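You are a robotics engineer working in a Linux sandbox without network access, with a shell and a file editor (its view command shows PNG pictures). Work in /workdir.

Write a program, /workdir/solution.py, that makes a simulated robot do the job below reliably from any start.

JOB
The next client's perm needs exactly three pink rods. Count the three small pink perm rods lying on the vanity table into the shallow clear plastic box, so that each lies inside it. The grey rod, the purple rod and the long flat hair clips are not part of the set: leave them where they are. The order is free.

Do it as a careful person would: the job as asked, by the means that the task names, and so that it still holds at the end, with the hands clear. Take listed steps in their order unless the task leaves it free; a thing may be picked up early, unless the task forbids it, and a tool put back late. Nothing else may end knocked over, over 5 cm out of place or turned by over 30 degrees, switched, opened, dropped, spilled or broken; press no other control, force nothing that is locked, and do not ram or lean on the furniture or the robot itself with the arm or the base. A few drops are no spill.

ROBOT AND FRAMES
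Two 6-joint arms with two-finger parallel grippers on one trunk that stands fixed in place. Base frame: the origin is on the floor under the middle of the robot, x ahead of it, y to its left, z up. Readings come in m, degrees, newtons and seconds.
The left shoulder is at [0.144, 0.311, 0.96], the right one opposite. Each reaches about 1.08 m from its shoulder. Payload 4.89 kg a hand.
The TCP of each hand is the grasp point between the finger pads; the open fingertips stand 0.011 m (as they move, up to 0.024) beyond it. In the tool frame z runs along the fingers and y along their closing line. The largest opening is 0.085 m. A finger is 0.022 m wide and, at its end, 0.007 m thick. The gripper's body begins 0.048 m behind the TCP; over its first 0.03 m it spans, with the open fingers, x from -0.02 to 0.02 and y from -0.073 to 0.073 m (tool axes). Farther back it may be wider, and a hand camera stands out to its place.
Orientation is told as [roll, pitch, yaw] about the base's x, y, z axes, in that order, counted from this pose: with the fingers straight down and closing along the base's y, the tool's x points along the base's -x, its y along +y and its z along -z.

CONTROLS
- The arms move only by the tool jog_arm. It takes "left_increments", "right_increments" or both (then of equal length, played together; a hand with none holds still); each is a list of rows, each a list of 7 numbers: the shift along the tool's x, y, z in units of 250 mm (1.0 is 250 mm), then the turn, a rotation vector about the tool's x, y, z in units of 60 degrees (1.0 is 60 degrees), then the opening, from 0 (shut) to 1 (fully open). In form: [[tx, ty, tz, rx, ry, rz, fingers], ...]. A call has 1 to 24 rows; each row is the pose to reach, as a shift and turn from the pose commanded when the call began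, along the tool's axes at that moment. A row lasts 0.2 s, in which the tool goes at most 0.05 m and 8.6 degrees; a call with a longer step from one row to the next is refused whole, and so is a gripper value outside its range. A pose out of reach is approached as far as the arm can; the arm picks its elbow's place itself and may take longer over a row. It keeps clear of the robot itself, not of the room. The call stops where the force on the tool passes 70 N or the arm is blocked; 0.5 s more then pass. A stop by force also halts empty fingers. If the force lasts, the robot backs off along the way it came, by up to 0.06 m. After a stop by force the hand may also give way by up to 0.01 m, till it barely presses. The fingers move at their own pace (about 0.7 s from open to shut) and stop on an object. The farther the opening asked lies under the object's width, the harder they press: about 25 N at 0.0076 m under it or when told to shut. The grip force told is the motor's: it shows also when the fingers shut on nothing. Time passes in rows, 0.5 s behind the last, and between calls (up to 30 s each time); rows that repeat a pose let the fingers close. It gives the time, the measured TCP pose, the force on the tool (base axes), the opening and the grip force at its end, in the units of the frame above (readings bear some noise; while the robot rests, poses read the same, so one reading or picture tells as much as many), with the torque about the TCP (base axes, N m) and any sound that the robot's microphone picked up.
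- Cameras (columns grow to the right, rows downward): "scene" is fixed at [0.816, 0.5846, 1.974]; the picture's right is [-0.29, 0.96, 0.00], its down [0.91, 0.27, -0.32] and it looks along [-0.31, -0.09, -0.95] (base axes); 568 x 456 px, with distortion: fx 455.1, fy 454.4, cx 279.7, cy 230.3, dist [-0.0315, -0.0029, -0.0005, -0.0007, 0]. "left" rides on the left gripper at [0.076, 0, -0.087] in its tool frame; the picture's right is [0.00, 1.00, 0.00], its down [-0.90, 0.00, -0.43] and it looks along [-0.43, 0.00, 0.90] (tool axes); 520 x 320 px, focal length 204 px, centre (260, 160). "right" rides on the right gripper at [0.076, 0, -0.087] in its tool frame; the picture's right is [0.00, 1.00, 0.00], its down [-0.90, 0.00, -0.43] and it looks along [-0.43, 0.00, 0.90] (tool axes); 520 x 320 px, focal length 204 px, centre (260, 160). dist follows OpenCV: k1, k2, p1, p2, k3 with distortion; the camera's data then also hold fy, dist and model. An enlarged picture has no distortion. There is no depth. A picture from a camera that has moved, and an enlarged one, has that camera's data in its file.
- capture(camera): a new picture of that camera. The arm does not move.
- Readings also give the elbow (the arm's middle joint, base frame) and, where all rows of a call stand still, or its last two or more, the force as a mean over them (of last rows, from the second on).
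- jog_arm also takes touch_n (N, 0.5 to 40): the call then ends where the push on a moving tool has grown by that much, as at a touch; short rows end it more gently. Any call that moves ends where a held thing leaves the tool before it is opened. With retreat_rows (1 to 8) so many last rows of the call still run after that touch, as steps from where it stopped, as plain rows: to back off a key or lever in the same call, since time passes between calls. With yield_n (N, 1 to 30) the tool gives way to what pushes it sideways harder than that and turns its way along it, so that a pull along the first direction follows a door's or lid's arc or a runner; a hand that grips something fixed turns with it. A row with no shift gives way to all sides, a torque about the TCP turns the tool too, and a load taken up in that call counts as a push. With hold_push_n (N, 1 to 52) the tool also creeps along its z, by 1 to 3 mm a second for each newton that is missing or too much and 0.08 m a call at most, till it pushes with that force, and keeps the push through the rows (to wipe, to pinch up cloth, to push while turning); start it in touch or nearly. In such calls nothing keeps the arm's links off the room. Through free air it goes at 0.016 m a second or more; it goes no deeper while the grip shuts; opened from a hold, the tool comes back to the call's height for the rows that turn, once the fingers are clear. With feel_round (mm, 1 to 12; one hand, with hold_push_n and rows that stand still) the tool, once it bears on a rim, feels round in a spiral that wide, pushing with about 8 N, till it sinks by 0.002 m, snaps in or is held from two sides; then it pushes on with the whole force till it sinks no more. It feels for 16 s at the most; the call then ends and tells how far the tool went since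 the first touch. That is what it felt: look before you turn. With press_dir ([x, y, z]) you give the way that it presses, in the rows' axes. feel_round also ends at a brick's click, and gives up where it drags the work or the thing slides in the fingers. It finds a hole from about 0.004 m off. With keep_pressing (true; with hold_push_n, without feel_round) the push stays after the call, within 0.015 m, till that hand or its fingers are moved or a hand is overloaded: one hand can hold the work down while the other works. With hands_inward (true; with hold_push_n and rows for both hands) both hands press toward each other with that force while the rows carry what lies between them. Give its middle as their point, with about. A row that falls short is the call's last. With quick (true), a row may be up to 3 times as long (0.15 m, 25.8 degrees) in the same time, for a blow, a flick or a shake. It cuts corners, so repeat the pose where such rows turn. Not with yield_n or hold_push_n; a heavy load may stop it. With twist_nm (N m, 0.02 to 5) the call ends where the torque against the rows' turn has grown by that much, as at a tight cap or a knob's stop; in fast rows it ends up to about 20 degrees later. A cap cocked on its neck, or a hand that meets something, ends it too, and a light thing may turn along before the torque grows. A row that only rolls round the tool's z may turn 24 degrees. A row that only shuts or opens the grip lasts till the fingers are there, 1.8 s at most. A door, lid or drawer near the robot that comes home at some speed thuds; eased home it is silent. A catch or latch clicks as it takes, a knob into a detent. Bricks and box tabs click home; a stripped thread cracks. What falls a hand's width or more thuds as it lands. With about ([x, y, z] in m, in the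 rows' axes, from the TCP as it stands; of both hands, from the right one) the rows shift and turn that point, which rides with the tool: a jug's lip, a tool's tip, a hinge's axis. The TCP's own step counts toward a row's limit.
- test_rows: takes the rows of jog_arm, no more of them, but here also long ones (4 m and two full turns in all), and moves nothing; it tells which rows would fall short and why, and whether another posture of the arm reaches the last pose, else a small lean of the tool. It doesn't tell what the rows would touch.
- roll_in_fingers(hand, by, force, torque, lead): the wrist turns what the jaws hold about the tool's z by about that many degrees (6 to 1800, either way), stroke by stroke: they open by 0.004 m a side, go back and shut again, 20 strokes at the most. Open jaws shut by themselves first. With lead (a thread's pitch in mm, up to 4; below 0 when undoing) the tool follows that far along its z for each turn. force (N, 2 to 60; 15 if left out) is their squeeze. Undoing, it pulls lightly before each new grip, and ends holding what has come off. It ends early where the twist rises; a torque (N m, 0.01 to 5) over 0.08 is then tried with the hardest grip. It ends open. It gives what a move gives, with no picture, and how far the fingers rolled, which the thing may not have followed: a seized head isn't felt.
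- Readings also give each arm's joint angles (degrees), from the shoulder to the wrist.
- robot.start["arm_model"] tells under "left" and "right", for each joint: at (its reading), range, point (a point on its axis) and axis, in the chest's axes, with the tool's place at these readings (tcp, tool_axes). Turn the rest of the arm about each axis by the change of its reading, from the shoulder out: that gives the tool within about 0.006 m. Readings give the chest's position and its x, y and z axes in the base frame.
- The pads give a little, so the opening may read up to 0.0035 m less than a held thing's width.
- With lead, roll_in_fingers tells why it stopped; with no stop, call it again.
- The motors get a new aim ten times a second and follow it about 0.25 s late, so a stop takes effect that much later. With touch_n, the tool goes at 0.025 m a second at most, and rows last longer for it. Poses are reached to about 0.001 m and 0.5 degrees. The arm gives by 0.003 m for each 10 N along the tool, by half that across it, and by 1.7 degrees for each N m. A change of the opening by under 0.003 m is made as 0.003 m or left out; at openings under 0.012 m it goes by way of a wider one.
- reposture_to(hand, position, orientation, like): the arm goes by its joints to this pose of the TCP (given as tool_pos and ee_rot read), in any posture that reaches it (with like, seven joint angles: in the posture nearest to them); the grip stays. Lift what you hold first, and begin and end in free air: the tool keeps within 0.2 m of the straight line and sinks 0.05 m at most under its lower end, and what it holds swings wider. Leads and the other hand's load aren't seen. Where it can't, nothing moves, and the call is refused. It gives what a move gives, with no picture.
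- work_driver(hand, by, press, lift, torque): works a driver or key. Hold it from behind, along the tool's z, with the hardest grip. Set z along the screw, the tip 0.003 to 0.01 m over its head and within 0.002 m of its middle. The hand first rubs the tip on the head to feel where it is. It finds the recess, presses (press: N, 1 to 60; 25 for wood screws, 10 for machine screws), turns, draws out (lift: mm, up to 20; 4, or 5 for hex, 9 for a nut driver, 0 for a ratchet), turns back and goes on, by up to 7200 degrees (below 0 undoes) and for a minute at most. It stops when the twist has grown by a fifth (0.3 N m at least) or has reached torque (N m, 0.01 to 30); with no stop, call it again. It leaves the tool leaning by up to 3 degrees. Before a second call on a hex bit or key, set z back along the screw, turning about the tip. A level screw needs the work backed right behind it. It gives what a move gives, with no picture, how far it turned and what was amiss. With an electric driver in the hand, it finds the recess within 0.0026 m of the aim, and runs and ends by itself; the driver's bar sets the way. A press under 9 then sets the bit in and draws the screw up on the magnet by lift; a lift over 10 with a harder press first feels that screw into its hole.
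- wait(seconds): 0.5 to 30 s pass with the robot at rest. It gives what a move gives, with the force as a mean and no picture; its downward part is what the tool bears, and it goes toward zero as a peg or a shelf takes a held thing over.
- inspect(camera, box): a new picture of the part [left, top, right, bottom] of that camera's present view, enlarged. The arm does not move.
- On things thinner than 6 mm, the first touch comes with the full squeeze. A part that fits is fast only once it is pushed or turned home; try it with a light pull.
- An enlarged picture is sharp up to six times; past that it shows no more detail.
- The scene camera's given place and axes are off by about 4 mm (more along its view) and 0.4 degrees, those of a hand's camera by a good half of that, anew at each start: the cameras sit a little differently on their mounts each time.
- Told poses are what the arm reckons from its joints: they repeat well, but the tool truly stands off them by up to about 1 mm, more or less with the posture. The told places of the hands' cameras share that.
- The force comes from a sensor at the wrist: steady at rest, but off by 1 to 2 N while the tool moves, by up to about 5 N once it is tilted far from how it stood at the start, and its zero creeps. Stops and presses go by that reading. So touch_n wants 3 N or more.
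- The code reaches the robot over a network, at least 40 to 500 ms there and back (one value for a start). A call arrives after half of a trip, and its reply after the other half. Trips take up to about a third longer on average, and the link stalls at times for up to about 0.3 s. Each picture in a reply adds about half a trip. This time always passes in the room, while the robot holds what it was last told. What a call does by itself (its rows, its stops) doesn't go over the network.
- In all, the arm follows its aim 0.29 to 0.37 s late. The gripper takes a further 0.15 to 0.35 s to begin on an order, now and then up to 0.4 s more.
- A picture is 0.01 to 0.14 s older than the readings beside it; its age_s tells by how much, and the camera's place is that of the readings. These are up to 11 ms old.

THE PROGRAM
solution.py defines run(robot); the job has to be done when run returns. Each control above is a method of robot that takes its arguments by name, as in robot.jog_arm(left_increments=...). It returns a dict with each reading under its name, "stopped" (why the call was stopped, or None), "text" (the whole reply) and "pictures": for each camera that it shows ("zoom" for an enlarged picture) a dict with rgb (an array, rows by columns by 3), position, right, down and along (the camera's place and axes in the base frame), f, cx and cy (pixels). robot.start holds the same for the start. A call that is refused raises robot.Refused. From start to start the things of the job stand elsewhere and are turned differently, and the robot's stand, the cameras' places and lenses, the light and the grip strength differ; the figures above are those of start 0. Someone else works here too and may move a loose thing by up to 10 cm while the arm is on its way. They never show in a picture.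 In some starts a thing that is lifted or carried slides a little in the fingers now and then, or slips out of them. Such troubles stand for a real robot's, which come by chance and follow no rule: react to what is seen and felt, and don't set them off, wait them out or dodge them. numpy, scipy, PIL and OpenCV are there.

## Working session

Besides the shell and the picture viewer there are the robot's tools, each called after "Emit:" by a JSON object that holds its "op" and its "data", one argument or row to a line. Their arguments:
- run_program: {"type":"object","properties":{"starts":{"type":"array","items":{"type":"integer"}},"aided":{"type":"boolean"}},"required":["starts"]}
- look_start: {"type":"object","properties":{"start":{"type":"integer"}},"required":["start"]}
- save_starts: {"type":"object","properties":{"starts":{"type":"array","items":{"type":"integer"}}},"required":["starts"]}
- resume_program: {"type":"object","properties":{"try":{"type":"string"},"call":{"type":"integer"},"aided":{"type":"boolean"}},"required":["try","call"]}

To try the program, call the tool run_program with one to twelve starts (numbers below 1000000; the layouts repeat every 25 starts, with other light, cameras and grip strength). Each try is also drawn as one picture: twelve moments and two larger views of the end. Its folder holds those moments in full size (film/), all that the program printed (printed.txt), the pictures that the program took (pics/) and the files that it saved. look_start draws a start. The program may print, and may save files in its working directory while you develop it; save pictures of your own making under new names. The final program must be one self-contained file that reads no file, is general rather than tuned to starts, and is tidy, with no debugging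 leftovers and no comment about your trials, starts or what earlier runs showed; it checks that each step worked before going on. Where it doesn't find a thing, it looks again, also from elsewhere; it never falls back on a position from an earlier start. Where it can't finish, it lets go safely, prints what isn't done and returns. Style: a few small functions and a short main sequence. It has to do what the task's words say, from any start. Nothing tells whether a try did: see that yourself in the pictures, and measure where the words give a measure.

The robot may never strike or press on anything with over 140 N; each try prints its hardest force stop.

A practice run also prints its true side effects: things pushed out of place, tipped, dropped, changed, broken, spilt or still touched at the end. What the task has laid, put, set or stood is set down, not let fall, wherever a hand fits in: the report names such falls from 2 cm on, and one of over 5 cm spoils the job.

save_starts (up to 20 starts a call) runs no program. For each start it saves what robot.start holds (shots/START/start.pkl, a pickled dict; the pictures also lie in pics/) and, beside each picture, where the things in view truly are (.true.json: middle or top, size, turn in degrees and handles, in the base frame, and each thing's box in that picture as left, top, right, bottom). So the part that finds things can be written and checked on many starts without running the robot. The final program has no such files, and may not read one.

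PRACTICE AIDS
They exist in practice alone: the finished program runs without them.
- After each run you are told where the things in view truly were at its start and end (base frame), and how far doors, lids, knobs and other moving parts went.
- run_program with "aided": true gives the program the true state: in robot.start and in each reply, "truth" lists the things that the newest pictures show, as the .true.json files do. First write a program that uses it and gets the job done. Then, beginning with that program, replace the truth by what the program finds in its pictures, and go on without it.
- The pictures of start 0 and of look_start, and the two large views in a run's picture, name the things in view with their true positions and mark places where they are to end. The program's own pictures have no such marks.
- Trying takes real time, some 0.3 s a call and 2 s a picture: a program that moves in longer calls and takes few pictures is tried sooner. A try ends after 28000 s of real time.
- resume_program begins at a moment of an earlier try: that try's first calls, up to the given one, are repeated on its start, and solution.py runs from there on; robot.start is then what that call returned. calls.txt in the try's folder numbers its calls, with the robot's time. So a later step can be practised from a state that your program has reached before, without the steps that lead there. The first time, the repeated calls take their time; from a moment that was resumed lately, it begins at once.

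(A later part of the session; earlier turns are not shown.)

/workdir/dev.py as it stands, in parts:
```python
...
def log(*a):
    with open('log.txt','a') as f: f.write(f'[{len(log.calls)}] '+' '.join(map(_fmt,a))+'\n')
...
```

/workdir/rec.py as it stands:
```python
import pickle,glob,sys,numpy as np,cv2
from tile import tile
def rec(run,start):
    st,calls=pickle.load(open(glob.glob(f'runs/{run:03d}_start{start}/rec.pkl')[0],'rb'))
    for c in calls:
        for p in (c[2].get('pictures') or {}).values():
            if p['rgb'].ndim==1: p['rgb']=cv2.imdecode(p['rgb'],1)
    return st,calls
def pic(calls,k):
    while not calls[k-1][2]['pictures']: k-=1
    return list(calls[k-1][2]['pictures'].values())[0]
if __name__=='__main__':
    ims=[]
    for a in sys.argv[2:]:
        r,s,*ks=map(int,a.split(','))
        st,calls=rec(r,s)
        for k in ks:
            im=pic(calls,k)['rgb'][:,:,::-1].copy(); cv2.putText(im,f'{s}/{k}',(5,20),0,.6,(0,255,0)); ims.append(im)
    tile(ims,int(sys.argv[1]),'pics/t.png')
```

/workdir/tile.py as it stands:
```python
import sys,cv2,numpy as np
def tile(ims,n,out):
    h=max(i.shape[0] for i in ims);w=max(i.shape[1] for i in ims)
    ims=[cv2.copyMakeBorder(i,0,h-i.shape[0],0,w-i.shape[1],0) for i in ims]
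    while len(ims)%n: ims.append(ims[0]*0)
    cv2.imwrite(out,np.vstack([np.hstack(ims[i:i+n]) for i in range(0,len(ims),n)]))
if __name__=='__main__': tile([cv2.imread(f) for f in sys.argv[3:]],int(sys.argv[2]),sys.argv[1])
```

Emit:
{"op": "run_program", "data": {
  "starts": [151,152,154,156,157,158,159,160,162,163]
}}

```text
start 151: the program ran to its end; ended at 140 s after 84 calls; force stops 0; side effects: none; picture: runs/011_start151/film.png
truly, at the start (base frame, m): perm rod middle [0.577, 0.703, 0.828], turned -124.0 degrees; clear box middle [0.58, 0.567, 0.837], turned 0.0 degrees; perm rod middle [0.628, 0.407, 0.828], turned -174.0 degrees; perm rod middle [0.586, 0.339, 0.828], turned -14.0 degrees; perm rod middle [0.586, 0.894, 0.828], turned 45.0 degrees; perm rod middle [0.586, 1.08, 0.828], turned -64.0 degrees; pleated face mask middle [0.691, -0.049, 1.143], turned -83.0 degrees; sectioning clip lever middle [0.7, 0.09, 0.832], turned to -0.0 degrees (shut 0.0, open 30.0); sectioning clip lever middle [0.67, 0.16, 0.832], turned to -0.0 degrees (shut 0.0, open 30.0); sectioning clip middle [0.7, 0.09, 0.821], turned -115.0 degrees; sectioning clip middle [0.67, 0.16, 0.821], turned -70.0 degrees; right glass cabinet door middle [0.722, -0.196, 1.282], turned to 7.0 degrees (shut 0.0, open 100.0); lattice table bin middle [0.825, 0.065, 0.915], turned -90.0 degrees; make-up brush middle [0.823, 0.168, 0.909], turned -64.0 degrees; powder compact lid middle [0.802, -0.085, 0.85], turned to -0.0 degrees (shut 0.0, open 115.0); powder compact middle [0.802, -0.085, 0.841], turned -90.0 degrees
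truly, at the end (base frame, m): perm rod middle [0.576, 0.582, 0.831], turned 179.0 degrees; clear box middle [0.58, 0.568, 0.837], turned 0.0 degrees; perm rod middle [0.637, 0.57, 0.831], turned 121.0 degrees; perm rod middle [0.533, 0.549, 0.831], turned 16.0 degrees; perm rod middle [0.586, 0.894, 0.828], turned 45.0 degrees; perm rod middle [0.586, 1.08, 0.828], turned -64.0 degrees
truly, parts that move: sectioning clip lever turns from 0 (shut) to 30 (open) degrees: -0 at the start, -0 to -0 on the way, -0 at the end; sectioning clip lever turns from 0 (shut) to 30 (open) degrees: -0 at the start, -0 to -0 on the way, -0 at the end; right glass cabinet door turns from 0 (shut) to 100 (open) degrees: 7 at the start, 7 to 7 on the way, 7 at the end; powder compact lid turns from 0 (shut) to 115 (open) degrees: -0 at the start, -0 to -0 on the way, -0 at the end; rose water spray trigger turns from 0 (shut) to 22 (open) degrees: -0 at the start, -0 to -0 on the way, -0 at the end; aloe water spray trigger turns from 0 (shut) to 22 (open) degrees: -0 at the start, -0 to -0 on the way, -0 at the end; sectioning clip lever turns from 0 (shut) to 30 (open) degrees: -0 at the start, -0 to -0 on the way, -0 at the end; reclining chair leg rest turns from 0 (shut) to 44 (open) degrees: -0 at the start, -0 to -0 on the way, -0 at the end
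Done: three pink rods lie in the box.

start 152: the program ran to its end; ended at 111 s after 68 calls; force stops 0; side effects: none; picture: runs/011_start152/film.png
truly, at the start (base frame, m): perm rod middle [1.029, 0.108, 0.828], turned -34.0 degrees; clear box middle [0.856, -0.03, 0.837], turned -174.0 degrees; perm rod middle [0.61, -0.298, 0.828], turned -11.0 degrees; perm rod middle [0.697, -0.151, 0.828], turned 72.0 degrees; perm rod middle [1.228, 0.175, 0.828], turned 5.0 degrees; perm rod middle [1.272, 0.347, 0.828], turned 171.0 degrees; pleated face mask middle [0.525, -0.523, 1.143], turned -128.0 degrees; sectioning clip lever middle [0.657, -0.361, 0.832], turned to -0.0 degrees (shut 0.0, open 30.0); sectioning clip middle [0.658, -0.361, 0.821], turned -115.0 degrees; sectioning clip lever middle [0.629, -0.431, 0.832], turned to -0.0 degrees (shut 0.0, open 30.0); sectioning clip middle [0.629, -0.431, 0.821], turned -160.0 degrees; face wash tube middle [0.553, -0.652, 1.2], turned -135.0 degrees; right glass cabinet door middle [0.443, -0.649, 1.282], turned to 7.0 degrees (shut 0.0, open 100.0); make-up brush middle [0.772, -0.463, 0.909], turned -109.0 degrees; lattice table bin middle [0.7, -0.537, 0.915], turned -135.0 degrees; comb middle [0.801, -0.469, 0.914], turned 66.0 degrees
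truly, at the end (base frame, m): perm rod middle [0.885, -0.025, 0.831], turned 6.0 degrees; clear box middle [0.856, -0.03, 0.837], turned -174.0 degrees; perm rod middle [0.871, -0.053, 0.831], turned -8.0 degrees; perm rod middle [0.815, -0.035, 0.831], turned 96.0 degrees; perm rod middle [1.228, 0.175, 0.828], turned 5.0 degrees; perm rod middle [1.272, 0.347, 0.828], turned 171.0 degrees; pleated face mask middle [0.525, -0.523, 1.143], turned -128.0 degrees; right glass cabinet door middle [0.443, -0.649, 1.282], turned to 7.0 degrees (shut 0.0, open 100.0); face wash tube middle [0.553, -0.652, 1.2], turned -135.0 degrees; sectioning clip lever middle [0.629, -0.431, 0.832], turned to -0.0 degrees (shut 0.0, open 30.0); cold cream jar middle [0.519, -0.707, 1.163], turned -135.0 degrees; sectioning clip middle [0.629, -0.431, 0.821], turned -160.0 degrees; sectioning clip lever middle [0.657, -0.361, 0.832], turned to -0.0 degrees (shut 0.0, open 30.0); cold cream jar lid middle [0.519, -0.707, 1.194], turned -135.0 degrees; sectioning clip middle [0.658, -0.361, 0.821], turned -115.0 degrees
truly, parts that move: sectioning clip lever turns from 0 (shut) to 30 (open) degrees: -0 at the start, -0 to -0 on the way, -0 at the end; sectioning clip lever turns from 0 (shut) to 30 (open) degrees: -0 at the start, -0 to -0 on the way, -0 at the end; right glass cabinet door turns from 0 (shut) to 100 (open) degrees: 7 at the start, 7 to 7 on the way, 7 at the end; sectioning clip lever turns from 0 (shut) to 30 (open) degrees: -0 at the start, -0 to -0 on the way, -0 at the end; rose water spray trigger turns from 0 (shut) to 22 (open) degrees: -0 at the start, -0 to -0 on the way, -0 at the end; aloe water spray trigger turns from 0 (shut) to 22 (open) degrees: -0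 at the start, -0 to -0 on the way, -0 at the end; reclining chair leg rest turns from 0 (shut) to 44 (open) degrees: -0 at the start, -0 to -0 on the way, -0 at the end
Done: three pink rods lie in the box.

start 154: the program ran to its end; ended at 159 s after 92 calls; force stops 0; side effects: none; picture: runs/011_start154/film.png
truly, at the start (base frame, m): perm rod middle [0.997, 0.076, 0.828], turned 68.0 degrees; clear box middle [0.858, -0.106, 0.837], turned -70.0 degrees; perm rod middle [0.771, -0.243, 0.828], turned -33.0 degrees; perm rod middle [0.607, -0.315, 0.828], turned -137.0 degrees; perm rod middle [1.25, 0.124, 0.828], turned 94.0 degrees; perm rod middle [1.129, 0.187, 0.828], turned -180.0 degrees; pleated face mask middle [0.56, -0.558, 1.143], turned -128.0 degrees; sectioning clip lever middle [0.693, -0.396, 0.832], turned to -0.0 degrees (shut 0.0, open 30.0); sectioning clip middle [0.693, -0.396, 0.821], turned -115.0 degrees; sectioning clip lever middle [0.664, -0.467, 0.832], turned to -0.0 degrees (shut 0.0, open 30.0); sectioning clip middle [0.665, -0.467, 0.821], turned -160.0 degrees; reclining chair backrest middle [0.415, 0.692, 0.688], turned to -0.0 degrees (shut -22.0, open 38.0); lattice table bin middle [0.735, -0.573, 0.915], turned -135.0 degrees; face wash tube middle [0.588, -0.687, 1.2], turned -135.0 degrees; make-up brush middle [0.807, -0.498, 0.909], turned -109.0 degrees; hair mask jar middle [0.652, -0.68, 1.155], turned -135.0 degrees
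truly, at the end (base frame, m): perm rod middle [0.859, -0.069, 0.831], turned 108.0 degrees; clear box middle [0.858, -0.106, 0.837], turned -70.0 degrees; perm rod middle [0.871, -0.149, 0.831], turned 19.0 degrees; perm rod middle [0.835, -0.08, 0.831], turned 115.0 degrees; perm rod middle [1.25, 0.124, 0.828], turned 94.0 degrees; perm rod middle [1.129, 0.187, 0.828], turned -180.0 degrees; pleated face mask middle [0.56, -0.558, 1.143], turned -128.0 degrees; right glass cabinet door middle [0.479, -0.684, 1.282], turned to 7.0 degrees (shut 0.0, open 100.0); face wash tube middle [0.588, -0.687, 1.2], turned -135.0 degrees; sectioning clip lever middle [0.664, -0.467, 0.832], turned to -0.0 degrees (shut 0.0, open 30.0)
truly, parts that move: sectioning clip lever turns from 0 (shut) to 30 (open) degrees: -0 at the start, -0 to -0 on the way, -0 at the end; sectioning clip lever turns from 0 (shut) to 30 (open) degrees: -0 at the start, -0 to -0 on the way, -0 at the end; reclining chair backrest turns from -22 (shut) to 38 (open) degrees: -0 at the start, -0 to -0 on the way, -0 at the end; right glass cabinet door turns from 0 (shut) to 100 (open) degrees: 7 at the start, 7 to 7 on the way, 7 at the end; sectioning clip lever turns from 0 (shut) to 30 (open) degrees: -0 at the start, -0 to -0 on the way, -0 at the end; rose water spray trigger turns from 0 (shut) to 22 (open) degrees: -0 at the start, -0 to -0 on the way, -0 at the end; reclining chair leg rest turns from 0 (shut) to 44 (open) degrees: -0 at the start, -0 to -0 on the way, -0 at the end
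Done: three pink rods lie in the box.

start 156: the program ran to its end; ended at 119 s after 75 calls; force stops 0; side effects: none; picture: runs/011_start156/film.png
truly, at the start (base frame, m): perm rod middle [0.952, 0.111, 0.828], turned -3.0 degrees; clear box middle [0.872, -0.013, 0.837], turned 131.0 degrees; perm rod middle [0.757, -0.299, 0.828], turned 24.0 degrees; perm rod middle [0.632, -0.291, 0.828], turned 47.0 degrees; perm rod middle [1.219, 0.166, 0.828], turned 11.0 degrees; perm rod middle [1.171, 0.215, 0.828], turned -126.0 degrees; pleated face mask middle [0.489, -0.558, 1.143], turned -128.0 degrees; sectioning clip lever middle [0.622, -0.396, 0.832], turned to -0.0 degrees (shut 0.0, open 30.0); sectioning clip middle [0.622, -0.396, 0.821], turned -115.0 degrees; sectioning clip lever middle [0.594, -0.467, 0.832], turned to -0.0 degrees (shut 0.0, open 30.0); sectioning clip middle [0.594, -0.466, 0.821], turned -160.0 degrees; make-up brush middle [0.737, -0.498, 0.909], turned -109.0 degrees; lattice table bin middle [0.665, -0.572, 0.915], turned -135.0 degrees; comb middle [0.766, -0.504, 0.914], turned 66.0 degrees; paper tissue middle [0.822, -0.354, 0.884], its own corners [[0.9, -0.291, 0.889], [0.839, -0.378, 0.889], [0.742, -0.418, 0.885], [0.796, -0.313, 0.823]], 76% lying open; lattice brush pot middle [0.75, -0.502, 0.878], turned -135.0 degrees
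truly, at the end (base frame, m): perm rod middle [0.868, 0.005, 0.831], turned -49.0 degrees; clear box middle [0.872, -0.013, 0.837], turned 131.0 degrees; perm rod middle [0.867, -0.042, 0.831], turned 131.0 degrees; perm rod middle [0.922, -0.029, 0.831], turned -65.0 degrees; perm rod middle [1.219, 0.166, 0.828], turned 11.0 degrees; perm rod middle [1.171, 0.215, 0.828], turned -126.0 degrees; pleated face mask middle [0.489, -0.558, 1.143], turned -128.0 degrees; right glass cabinet door middle [0.408, -0.684, 1.282], turned to 7.0 degrees (shut 0.0, open 100.0); sectioning clip lever middle [0.594, -0.467, 0.832], turned to -0.0 degrees (shut 0.0, open 30.0); sectioning clip lever middle [0.622, -0.396, 0.832], turned to -0.0 degrees (shut 0.0, open 30.0); sectioning clip middle [0.594, -0.466, 0.821], turned -160.0 degrees; sectioning clip middle [0.622, -0.396, 0.821], turned -115.0 degrees; lattice table bin middle [0.665, -0.572, 0.915], turned -135.0 degrees
truly, parts that move: sectioning clip lever turns from 0 (shut) to 30 (open) degrees: -0 at the start, -0 to -0 on the way, -0 at the end; sectioning clip lever turns from 0 (shut) to 30 (open) degrees: -0 at the start, -0 to -0 on the way, -0 at the end; right glass cabinet door turns from 0 (shut) to 100 (open) degrees: 7 at the start, 7 to 7 on the way, 7 at the end; sectioning clip lever turns from 0 (shut) to 30 (open) degrees: -0 at the start, -0 to -0 on the way, -0 at the end; reclining chair leg rest turns from 0 (shut) to 44 (open) degrees: -0 at the start, -0 to -0 on the way, -0 at the end; aloe water spray trigger turns from 0 (shut) to 22 (open) degrees: -0 at the start, -0 to -0 on the way, -0 at the end
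Done: three pink rods lie in the box.

start 157: the program ran to its end; ended at 110 s after 68 calls; force stops 0; side effects: none; picture: runs/011_start157/film.png
truly, at the start (base frame, m): perm rod middle [1.0, 0.037, 0.828], turned 23.0 degrees; clear box middle [0.861, -0.106, 0.837], turned 105.0 degrees; perm rod middle [0.844, -0.258, 0.828], turned -149.0 degrees; perm rod middle [0.744, -0.297, 0.828], turned 173.0 degrees; perm rod middle [1.249, 0.153, 0.828], turned -77.0 degrees; perm rod middle [1.251, 0.261, 0.828], turned 156.0 degrees; pleated face mask middle [0.56, -0.558, 1.143], turned -128.0 degrees; sectioning clip lever middle [0.693, -0.396, 0.832], turned to -0.0 degrees (shut 0.0, open 30.0); sectioning clip middle [0.693, -0.396, 0.821], turned -115.0 degrees; sectioning clip lever middle [0.665, -0.467, 0.832], turned to -0.0 degrees (shut 0.0, open 30.0); sectioning clip middle [0.665, -0.466, 0.821], turned -160.0 degrees; make-up brush middle [0.807, -0.498, 0.909], turned -109.0 degrees; lattice table bin middle [0.736, -0.572, 0.915], turned -135.0 degrees; comb middle [0.837, -0.504, 0.914], turned 66.0 degrees; lattice brush pot middle [0.82, -0.502, 0.878], turned -135.0 degrees; paper tissue middle [0.893, -0.354, 0.884], its own corners [[0.971, -0.291, 0.889], [0.91, -0.378, 0.889], [0.813, -0.418, 0.885], [0.867, -0.313, 0.823]], 76% lying open
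truly, at the end (base frame, m): perm rod middle [0.855, -0.079, 0.831], turned 15.0 degrees; clear box middle [0.861, -0.106, 0.837], turned 105.0 degrees; perm rod middle [0.871, -0.145, 0.831], turned -164.0 degrees; perm rod middle [0.861, -0.107, 0.831], turned -165.0 degrees; perm rod middle [1.249, 0.153, 0.828], turned -77.0 degrees; perm rod middle [1.251, 0.261, 0.828], turned 156.0 degrees; pleated face mask middle [0.56, -0.558, 1.143], turned -128.0 degrees; right glass cabinet door middle [0.479, -0.684, 1.282], turned to 7.0 degrees (shut 0.0, open 100.0); sectioning clip lever middle [0.665, -0.467, 0.832], turned to -0.0 degrees (shut 0.0, open 30.0); sectioning clip middle [0.665, -0.466, 0.821], turned -160.0 degrees; sectioning clip lever middle [0.693, -0.396, 0.832], turned to -0.0 degrees (shut 0.0, open 30.0); sectioning clip middle [0.693, -0.396, 0.821], turned -115.0 degrees
truly, parts that move: sectioning clip lever turns from 0 (shut) to 30 (open) degrees: -0 at the start, -0 to -0 on the way, -0 at the end; sectioning clip lever turns from 0 (shut) to 30 (open) degrees: -0 at the start, -0 to -0 on the way, -0 at the end; right glass cabinet door turns from 0 (shut) to 100 (open) degrees: 7 at the start, 7 to 7 on the way, 7 at the end; sectioning clip lever turns from 0 (shut) to 30 (open) degrees: -0 at the start, -0 to -0 on the way, -0 at the end; rose water spray trigger turns from 0 (shut) to 22 (open) degrees: -0 at the start, -0 to -0 on the way, -0 at the end
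Done: three pink rods lie in the box.

start 158: the program ran to its end; ended at 112 s after 72 calls; force stops 0; side effects: none; picture: runs/011_start158/film.png
truly, at the start (base frame, m): perm rod middle [0.517, 0.69, 0.828], turned -89.0 degrees; clear box middle [0.58, 0.567, 0.837], turned 0.0 degrees; perm rod middle [0.552, 0.434, 0.828], turned -72.0 degrees; perm rod middle [0.612, 0.337, 0.828], turned -64.0 degrees; perm rod middle [0.62, 0.676, 0.828], turned -14.0 degrees; perm rod middle [0.544, 1.112, 0.828], turned -44.0 degrees; pleated face mask middle [0.691, -0.049, 1.143], turned -83.0 degrees; right glass cabinet door middle [0.722, -0.196, 1.282], turned to 7.0 degrees (shut 0.0, open 100.0); face wash tube middle [0.802, -0.12, 1.2], turned -90.0 degrees; sectioning clip lever middle [0.7, 0.09, 0.832], turned to -0.0 degrees (shut 0.0, open 30.0); sectioning clip lever middle [0.67, 0.16, 0.832], turned to -0.0 degrees (shut 0.0, open 30.0); sectioning clip middle [0.7, 0.09, 0.821], turned -115.0 degrees; sectioning clip middle [0.67, 0.16, 0.821], turned -70.0 degrees; lattice table bin middle [0.825, 0.065, 0.915], turned -90.0 degrees; make-up brush middle [0.823, 0.168, 0.909], turned -64.0 degrees
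truly, at the end (base frame, m): perm rod middle [0.548, 0.58, 0.831], turned 179.0 degrees; clear box middle [0.58, 0.567, 0.837], turned 0.0 degrees; perm rod middle [0.626, 0.586, 0.831], turned -29.0 degrees; perm rod middle [0.608, 0.55, 0.831], turned 0.0 degrees; perm rod middle [0.62, 0.676, 0.828], turned -14.0 degrees; perm rod middle [0.544, 1.112, 0.828], turned -44.0 degrees
truly, parts that move: right glass cabinet door turns from 0 (shut) to 100 (open) degrees: 7 at the start, 7 to 7 on the way, 7 at the end; sectioning clip lever turns from 0 (shut) to 30 (open) degrees: -0 at the start, -0 to -0 on the way, -0 at the end; sectioning clip lever turns from 0 (shut) to 30 (open) degrees: -0 at the start, -0 to -0 on the way, -0 at the end; sectioning clip lever turns from 0 (shut) to 30 (open) degrees: -0 at the start, -0 to -0 on the way, -0 at the end; rose water spray trigger turns from 0 (shut) to 22 (open) degrees: -0 at the start, -0 to -0 on the way, -0 at the end; reclining chair leg rest turns from 0 (shut) to 44 (open) degrees: -0 at the start, -0 to -0 on the way, -0 at the end
Done: three pink rods lie in the box.

start 159: the program ran to its end; ended at 125 s after 75 calls; force stops 0; side effects: none; picture: runs/011_start159/film.png
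truly, at the start (base frame, m): perm rod middle [0.553, 0.845, 0.828], turned 149.0 degrees; clear box middle [0.584, 0.502, 0.837], turned 16.0 degrees; perm rod middle [0.572, 0.193, 0.828], turned -108.0 degrees; perm rod middle [0.637, 0.304, 0.828], turned 162.0 degrees; perm rod middle [0.699, 0.93, 0.828], turned 101.0 degrees; perm rod middle [0.628, 0.789, 0.828], turned 91.0 degrees; pleated face mask middle [0.691, -0.049, 1.143], turned -83.0 degrees; right glass cabinet door middle [0.722, -0.196, 1.282], turned to 7.0 degrees (shut 0.0, open 100.0); sectioning clip lever middle [0.7, 0.09, 0.832], turned to -0.0 degrees (shut 0.0, open 30.0); sectioning clip lever middle [0.67, 0.16, 0.832], turned to -0.0 degrees (shut 0.0, open 30.0); sectioning clip middle [0.7, 0.09, 0.821], turned -115.0 degrees; sectioning clip middle [0.67, 0.16, 0.821], turned -70.0 degrees; lattice table bin middle [0.825, 0.065, 0.915], turned -90.0 degrees
truly, at the end (base frame, m): perm rod middle [0.608, 0.519, 0.831], turned -165.0 degrees; clear box middle [0.584, 0.502, 0.837], turned 16.0 degrees; perm rod middle [0.536, 0.512, 0.831], turned -150.0 degrees; perm rod middle [0.559, 0.476, 0.831], turned -164.0 degrees; perm rod middle [0.699, 0.93, 0.828], turned 101.0 degrees; perm rod middle [0.628, 0.789, 0.828], turned 91.0 degrees
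truly, parts that move: right glass cabinet door turns from 0 (shut) to 100 (open) degrees: 7 at the start, 7 to 7 on the way, 7 at the end; sectioning clip lever turns from 0 (shut) to 30 (open) degrees: -0 at the start, -0 to -0 on the way, -0 at the end; sectioning clip lever turns from 0 (shut) to 30 (open) degrees: -0 at the start, -0 to -0 on the way, -0 at the end; top left vanity drawer slides from 0 (shut) to 310 (open) mm: 0 at the start, 0 to 0 on the way, 0 at the end; sectioning clip lever turns from 0 (shut) to 30 (open) degrees: -0 at the start, -0 to -0 on the way, -0 at the end; reclining chair leg rest turns from 0 (shut) to 44 (open) degrees: -0 at the start, -0 to -0 on the way, -0 at the end
Done: three pink rods lie in the box.

start 160: the program ran to its end; ended at 125 s after 73 calls; force stops 0; side effects: none; picture: runs/011_start160/film.png
truly, at the start (base frame, m): perm rod middle [1.048, 0.206, 0.828], turned 169.0 degrees; clear box middle [0.916, 0.033, 0.837], turned 143.0 degrees; perm rod middle [0.882, -0.174, 0.828], turned 131.0 degrees; perm rod middle [0.762, -0.094, 0.828], turned 104.0 degrees; perm rod middle [1.177, 0.247, 0.828], turned 78.0 degrees; perm rod middle [1.354, 0.35, 0.828], turned 152.0 degrees; pleated face mask middle [0.525, -0.523, 1.143], turned -128.0 degrees; sectioning clip lever middle [0.657, -0.361, 0.832], turned to -0.0 degrees (shut 0.0, open 30.0); sectioning clip middle [0.658, -0.361, 0.821], turned -115.0 degrees; sectioning clip lever middle [0.629, -0.431, 0.832], turned to -0.0 degrees (shut 0.0, open 30.0); sectioning clip middle [0.629, -0.431, 0.821], turned -160.0 degrees; make-up brush middle [0.772, -0.463, 0.909], turned -109.0 degrees; lattice table bin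 middle [0.7, -0.537, 0.915], turned -135.0 degrees; comb middle [0.801, -0.469, 0.914], turned 66.0 degrees; right glass cabinet door middle [0.443, -0.649, 1.282], turned to 7.0 degrees (shut 0.0, open 100.0); paper tissue middle [0.858, -0.319, 0.884], its own corners [[0.936, -0.256, 0.889], [0.874, -0.343, 0.889], [0.778, -0.383, 0.885], [0.832, -0.278, 0.823]], 76% lying open
truly, at the end (base frame, m): perm rod middle [0.918, 0.039, 0.831], turned 143.0 degrees; clear box middle [0.916, 0.033, 0.837], turned 143.0 degrees; perm rod middle [0.961, -0.007, 0.831], turned -97.0 degrees; perm rod middle [0.862, 0.042, 0.831], turned 158.0 degrees; perm rod middle [1.177, 0.247, 0.828], turned 78.0 degrees; perm rod middle [1.354, 0.35, 0.828], turned 152.0 degrees; pleated face mask middle [0.525, -0.523, 1.143], turned -128.0 degrees; right glass cabinet door middle [0.443, -0.649, 1.282], turned to 7.0 degrees (shut 0.0, open 100.0); sectioning clip lever middle [0.629, -0.431, 0.832], turned to -0.0 degrees (shut 0.0, open 30.0); sectioning clip middle [0.629, -0.431, 0.821], turned -160.0 degrees; sectioning clip lever middle [0.657, -0.361, 0.832], turned to -0.0 degrees (shut 0.0, open 30.0); sectioning clip middle [0.658, -0.361, 0.821], turned -115.0 degrees
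truly, parts that move: sectioning clip lever turns from 0 (shut) to 30 (open) degrees: -0 at the start, -0 to -0 on the way, -0 at the end; sectioning clip lever turns from 0 (shut) to 30 (open) degrees: -0 at the start, -0 to -0 on the way, -0 at the end; right glass cabinet door turns from 0 (shut) to 100 (open) degrees: 7 at the start, 7 to 7 on the way, 7 at the end; rose water spray trigger turns from 0 (shut) to 22 (open) degrees: -0 at the start, -0 to -0 on the way, -0 at the end; sectioning clip lever turns from 0 (shut) to 30 (open) degrees: -0 at the start, -0 to -0 on the way, -0 at the end; aloe water spray trigger turns from 0 (shut) to 22 (open) degrees: -0 at the start, -0 to -0 on the way, -0 at the end
Done: three pink rods lie in the box.

start 162: the program ran to its end; ended at 123 s after 75 calls; force stops 0; side effects: none; picture: runs/011_start162/film.png
truly, at the start (base frame, m): perm rod middle [0.593, 0.723, 0.828], turned 11.0 degrees; clear box middle [0.587, 0.452, 0.837], turned -141.0 degrees; perm rod middle [0.577, 0.115, 0.828], turned 152.0 degrees; perm rod middle [0.53, 0.227, 0.828], turned 95.0 degrees; perm rod middle [0.707, 0.917, 0.828], turned 85.0 degrees; perm rod middle [0.637, 1.03, 0.828], turned -73.0 degrees; pleated face mask middle [0.691, -0.099, 1.143], turned -83.0 degrees; sectioning clip lever middle [0.67, 0.11, 0.832], turned to -0.0 degrees (shut 0.0, open 30.0); sectioning clip middle [0.67, 0.11, 0.821], turned -70.0 degrees; sectioning clip lever middle [0.7, 0.04, 0.832], turned to -0.0 degrees (shut 0.0, open 30.0); sectioning clip middle [0.7, 0.04, 0.821], turned -115.0 degrees; make-up brush middle [0.823, 0.118, 0.909], turned -64.0 degrees; lattice table bin middle [0.825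, 0.015, 0.915], turned -90.0 degrees; right glass cabinet door middle [0.722, -0.246, 1.282], turned to 7.0 degrees (shut 0.0, open 100.0); comb middle [0.848, 0.135, 0.914], turned 111.0 degrees; paper tissue middle [0.782, 0.281, 0.884], its own corners [[0.793, 0.38, 0.889], [0.811, 0.276, 0.889], [0.771, 0.179, 0.885], [0.735, 0.292, 0.823]], 76% lying open
truly, at the end (base frame, m): perm rod middle [0.604, 0.484, 0.831], turned 39.0 degrees; clear box middle [0.587, 0.452, 0.837], turned -141.0 degrees; perm rod middle [0.553, 0.426, 0.831], turned 129.0 degrees; perm rod middle [0.621, 0.451, 0.831], turned 38.0 degrees; perm rod middle [0.707, 0.917, 0.828], turned 85.0 degrees; perm rod middle [0.637, 1.03, 0.828], turned -73.0 degrees; pleated face mask middle [0.691, -0.099, 1.143], turned -83.0 degrees
truly, parts that move: sectioning clip lever turns from 0 (shut) to 30 (open) degrees: -0 at the start, -0 to -0 on the way, -0 at the end; sectioning clip lever turns from 0 (shut) to 30 (open) degrees: -0 at the start, -0 to -0 on the way, -0 at the end; right glass cabinet door turns from 0 (shut) to 100 (open) degrees: 7 at the start, 7 to 7 on the way, 7 at the end; sectioning clip lever turns from 0 (shut) to 30 (open) degrees: -0 at the start, -0 to -0 on the way, -0 at the end; reclining chair leg rest turns from 0 (shut) to 44 (open) degrees: -0 at the start, -0 to -0 on the way, -0 at the end
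Done: three pink rods lie in the box.

start 163: the program ran to its end; ended at 116 s after 72 calls; force stops 0; side effects: none; picture: runs/011_start163/film.png
truly, at the start (base frame, m): perm rod middle [1.041, 0.105, 0.828], turned 42.0 degrees; clear box middle [0.822, -0.043, 0.837], turned -150.0 degrees; perm rod middle [0.791, -0.254, 0.828], turned -58.0 degrees; perm rod middle [0.642, -0.197, 0.828], turned -174.0 degrees; perm rod middle [1.227, 0.155, 0.828], turned -161.0 degrees; perm rod middle [1.291, 0.269, 0.828], turned 22.0 degrees; pleated face mask middle [0.489, -0.558, 1.143], turned -128.0 degrees; sectioning clip lever middle [0.622, -0.396, 0.832], turned to -0.0 degrees (shut 0.0, open 30.0); sectioning clip middle [0.622, -0.396, 0.821], turned -115.0 degrees; sectioning clip lever middle [0.594, -0.467, 0.832], turned to -0.0 degrees (shut 0.0, open 30.0); sectioning clip middle [0.594, -0.467, 0.821], turned -160.0 degrees; make-up brush middle [0.736, -0.498, 0.909], turned -109.0 degrees; lattice table bin middle [0.665, -0.573, 0.915], turned -135.0 degrees; comb middle [0.766, -0.504, 0.914], turned 66.0 degrees; paper tissue middle [0.822, -0.354, 0.884], its own corners [[0.9, -0.292, 0.889], [0.839, -0.378, 0.889], [0.742, -0.418, 0.885], [0.796, -0.313, 0.823]], 76% lying open; reclining chair backrest middle [0.344, 0.692, 0.688], turned to -0.0 degrees (shut -22.0, open 38.0)
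truly, at the end (base frame, m): perm rod middle [0.823, -0.044, 0.831], turned 32.0 degrees; clear box middle [0.822, -0.043, 0.837], turned -150.0 degrees; perm rod middle [0.768, -0.072, 0.831], turned -90.0 degrees; perm rod middle [0.878, -0.009, 0.831], turned 150.0 degrees; perm rod middle [1.227, 0.155, 0.828], turned -161.0 degrees; perm rod middle [1.291, 0.269, 0.828], turned 22.0 degrees; pleated face mask middle [0.489, -0.558, 1.143], turned -128.0 degrees; right glass cabinet door middle [0.408, -0.684, 1.282], turned to 7.0 degrees (shut 0.0, open 100.0); sectioning clip lever middle [0.622, -0.396, 0.832], turned to -0.0 degrees (shut 0.0, open 30.0); sectioning clip lever middle [0.594, -0.467, 0.832], turned to -0.0 degrees (shut 0.0, open 30.0); sectioning clip middle [0.594, -0.467, 0.821], turned -160.0 degrees
truly, parts that move: sectioning clip lever turns from 0 (shut) to 30 (open) degrees: -0 at the start, -0 to -0 on the way, -0 at the end; sectioning clip lever turns from 0 (shut) to 30 (open) degrees: -0 at the start, -0 to -0 on the way, -0 at the end; reclining chair backrest turns from -22 (shut) to 38 (open) degrees: -0 at the start, -0 to -0 on the way, -0 at the end; right glass cabinet door turns from 0 (shut) to 100 (open) degrees: 7 at the start, 7 to 7 on the way, 7 at the end; rose water spray trigger turns from 0 (shut) to 22 (open) degrees: -0 at the start, -0 to -0 on the way, -0 at the end; aloe water spray trigger turns from 0 (shut) to 22 (open) degrees: -0 at the start, -0 to -0 on the way, -0 at the end; sectioning clip lever turns from 0 (shut) to 30 (open) degrees: -0 at the start, -0 to -0 on the way, -0 at the end; reclining chair leg rest turns from 0 (shut) to 44 (open) degrees: -0 at the start, -0 to -0 on the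 way, -0 at the end
Done: three pink rods lie in the box.
```

```bash
cd /workdir && cat > sumlog.sh <<'E'
#!/bin/bash
# unusual lines of the logs of a run
for d in runs/$1_*; do echo "== $d"; python3 - $d/log.txt <<'P'
import sys,re
for l in open(sys.argv[1]):
    l=l.rstrip()
    if ' survey ' in l and l.count('(')==4: continue
    if ' spot ' in l: continue
    if ' box ' in l and 'None' not in l and 'scene' not in l: continue
    m=re.search(r'down \[(\S+) (\S+) (\S+)\] None (\S+)',l)
    if m and abs(float(m[3]))<1.2 and float(m[4])>.01: continue
    m=re.search(r'grasp \w+ err \[(\S+) (\S+) (\S+)\] open (\S+) \[(\S+) (\S+) (\S+)\]',l)
    if m and abs(float(m[3]))<1.2 and (abs(float(m[4])-.014)<.0011 or abs(float(m[4])-.08)<.001) and abs(float(m[7]))<3: continue
    if ' plan ' in l and float(l.split()[-1])<6: continue
    print(l[:135])
P
done
E
chmod +x sumlog.sh; ./sumlog.sh 011
```

```text
== runs/011_start151
[58] STOP jog_arm stopped in row 4 (left hand): the force on the tool changed
[58] down [0.1 0.3 2.0] stopped in row 4 (left hand): the force on the tool changed  0.014 [0.4 -0.2 1.1]
[68] survey (0.084,0.564,0) [(0.040,0.546,16) (0.146,0.564,-60)] 0.1973
[70] close look [-133.4 466.6] (0.084,0.564,0) [(0.040,0.546,16) (0.146,0.564,-60) (0.172,0.138,-64)]
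[72] close look [64.6 664.6] (0.084,0.564,0) [(0.146,0.564,-60) (0.172,0.138,-64) (0.041,0.549,16)]
[74] close look [265.6 865.6] (0.084,0.564,0) [(0.172,0.138,-64) (0.041,0.547,15) (0.095,0.580,-0) (0.150,0.563,-61)]
[76] close look [480.1 1080.1] (0.084,0.564,0) [(0.172,0.138,-64) (0.041,0.544,15) (0.145,0.565,-59) (0.084,0.578,-3)]
[78] close look [678.1 1278.1] (0.084,0.564,0) [(0.172,0.138,-64) (0.041,0.544,15) (0.145,0.565,-59) (0.084,0.578,-3)]
[80] close look [876.1 1476.1] (0.084,0.564,0) [(0.172,0.138,-64) (0.041,0.544,15) (0.145,0.565,-59) (0.084,0.578,-3)]
[83] close look [-331.4 268.6] (0.084,0.564,0) [(0.172,0.138,-64) (0.041,0.544,15) (0.145,0.565,-59) (0.084,0.578,-3)]
== runs/011_start152
[48] plan (0.093,0.226,34) right skew/lean/roll [0.0 22.1 7.0] 0.014 22.95
== runs/011_start154
[8] plan (0.059,0.759,-67) left skew/lean/roll [0.0 27.0 -27.0] 0.08 7.14
[17] box (0.092,0.540,-25) None 0.07264
[20] scene box None 0.03213 [(0.128,0.383,12)]
[72] plan (0.060,0.767,-67) left skew/lean/roll [0.0 27.0 -27.0] 0.08 9.59
== runs/011_start156
[39] box (0.074,0.614,-4) None 0.05665
[42] scene box (0.074,0.615,-4) 0.2551 []
[43] STOP jog_arm stopped in row 4 (right hand): the force on the tool changed
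[43] down [0.1 0.1 2.2] stopped in row 4 (right hand): the force on the tool changed 0.08 [0.3 0.3 0.7]
[54] plan (0.102,0.247,-88) right skew/lean/roll [0.0 8.0 0.0] 0.014 6.496
== runs/011_start157
[8] plan (0.069,0.726,68) left skew/lean/roll [-24.0 36.0 0.0] 0.014 6.833
[14] grasp left err [-0.6 0.3 0.0] open 0.0161 [-0.3 -0.8 3.0] seen (0.070,0.733,66)
[48] plan (0.118,0.310,38) right skew/lean/roll [0.0 0.0 0.0] 0.014 6.069
== runs/011_start158
== runs/011_start159
[18] box (0.065,0.505,15) None 0.07691
[21] scene box (0.067,0.497,15) 0.1289 [(0.119,0.308,-19)]
[54] plan (0.057,0.196,72) left skew/lean/roll [0.0 8.0 0.0] 0.014 6.597
== runs/011_start160
[30] plan (0.189,0.505,-4) right skew/lean/roll [-16.0 15.0 0.0] 0.014 33.37
[52] plan (0.048,0.471,-31) left skew/lean/roll [0.0 8.0 0.0] 0.014 11.21
== runs/011_start162
[19] STOP jog_arm stopped in row 4 (left hand): the force on the tool changed
[19] down [0.7 -0.1 3.1] stopped in row 4 (left hand): the force on the tool changed  0.0141 [-0.6 0.0 0.4]
[39] box (0.081,0.445,39) None 0.06466
[42] scene box (0.081,0.446,39) 0.252 [(0.025,0.221,-85) (0.098,0.478,38)]
== runs/011_start163
[9] plan (0.106,0.818,86) left skew/lean/roll [-32.0 40.0 0.0] 0.014 9.653
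[15] grasp left err [-0.1 0.1 -0.5] open 0.0164 [1.4 0.8 2.6] seen (0.112,0.821,84)
[19] STOP jog_arm stopped in row 4 (left hand): the force on the tool changed
[19] down [-0.3 0.1 2.8] stopped in row 4 (left hand): the force on the tool changed  0.0156 [1.5 0.9 0.1]
[30] plan (0.190,0.393,-13) right skew/lean/roll [-24.0 21.0 0.0] 0.014 13.8
[40] STOP jog_arm stopped in row 4 (right hand): the force on the tool changed
[40] down [0.5 0.2 1.1] stopped in row 4 (right hand): the force on the tool changed 0.014 [0.8 0.3 -0.2]
[51] plan (0.046,0.320,52) right skew/lean/roll [0.0 16.5 7.0] 0.014 9.991
[61] STOP jog_arm stopped in row 4 (right hand): the force on the tool changed
[61] down [0.9 -0.4 3.2] stopped in row 4 (right hand): the force on the tool changed 0.014 [0.1 0.2 0.5]
```

```bash
cd /workdir && python3 dbg.py 11,151,68,.56 11,151,70,.16 11,154,17,.54 11,154,20,.54; cut -c1-140 runs/011_start154/log.txt
```

```text
[8] survey (0.089,0.532,-25) [(0.059,0.759,-67) (0.062,0.208,88) (0.126,0.375,12)] 0.2791
[8] plan (0.059,0.759,-67) left skew/lean/roll [0.0 27.0 -27.0] 0.08 7.14
[14] grasp left err [0.4 0.1 0.2] open 0.0809 [-1.5 -1.1 1.1] seen (0.062,0.766,-70)
[16] spot [15.0 13.0] [0.0 8.0]
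[17] box (0.092,0.540,-25) None 0.07264
[20] scene box None 0.03213 [(0.128,0.383,12)]
[32] survey (0.092,0.540,-25) [(0.055,0.766,-67) (0.064,0.216,88) (0.129,0.383,12)] 0.285
[32] plan (0.129,0.383,12) right skew/lean/roll [0.0 0.0 0.0] 0.014 0.5819
[38] grasp right err [0.2 0.7 0.1] open 0.0135 [-0.4 0.0 0.5] seen (0.136,0.381,13)
[40] spot [-45.0 -0.0] [90.0 0.0]
[41] box (0.099,0.538,-25) (0.095,0.536,-25) 0.1951
[42] down [-0.0 -0.0 -0.1] None 0.0135 [-0.3 -0.3 -0.2]
[52] survey (0.099,0.538,-25) [(0.062,0.764,-67) (0.071,0.214,88) (0.141,0.518,64)] 0.2973
[52] plan (0.071,0.214,88) right skew/lean/roll [0.0 8.0 0.0] 0.014 2.392
[58] grasp right err [-0.0 -0.3 0.1] open 0.0139 [-0.5 0.1 -0.3] seen (0.069,0.216,89)
[60] spot [30.0 13.0] [0.0 0.0]
[61] box (0.097,0.540,-25) (0.096,0.538,-24) 0.1868
[62] down [-0.1 0.2 0.5] None 0.0139 [-1.1 0.5 0.4]
[72] survey (0.097,0.540,-25) [(0.065,0.543,-19) (0.060,0.767,-67) (0.139,0.520,64)] 0.3014
[72] plan (0.060,0.767,-67) left skew/lean/roll [0.0 27.0 -27.0] 0.08 9.59
[78] grasp left err [-0.2 0.3 -0.5] open 0.0805 [-1.9 -0.4 -1.6] seen (0.055,0.765,-64)
[80] spot [30.0 -13.0] [0.0 8.0]
[81] box (0.091,0.539,-25) (0.095,0.534,-25) 0.0985
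[82] down [0.1 0.4 0.4] None 0.0805 [-0.8 -0.9 -0.1]
[92] survey (0.091,0.539,-25) [(0.059,0.541,-19) (0.068,0.565,-27) (0.133,0.518,64)] 0.2967
```

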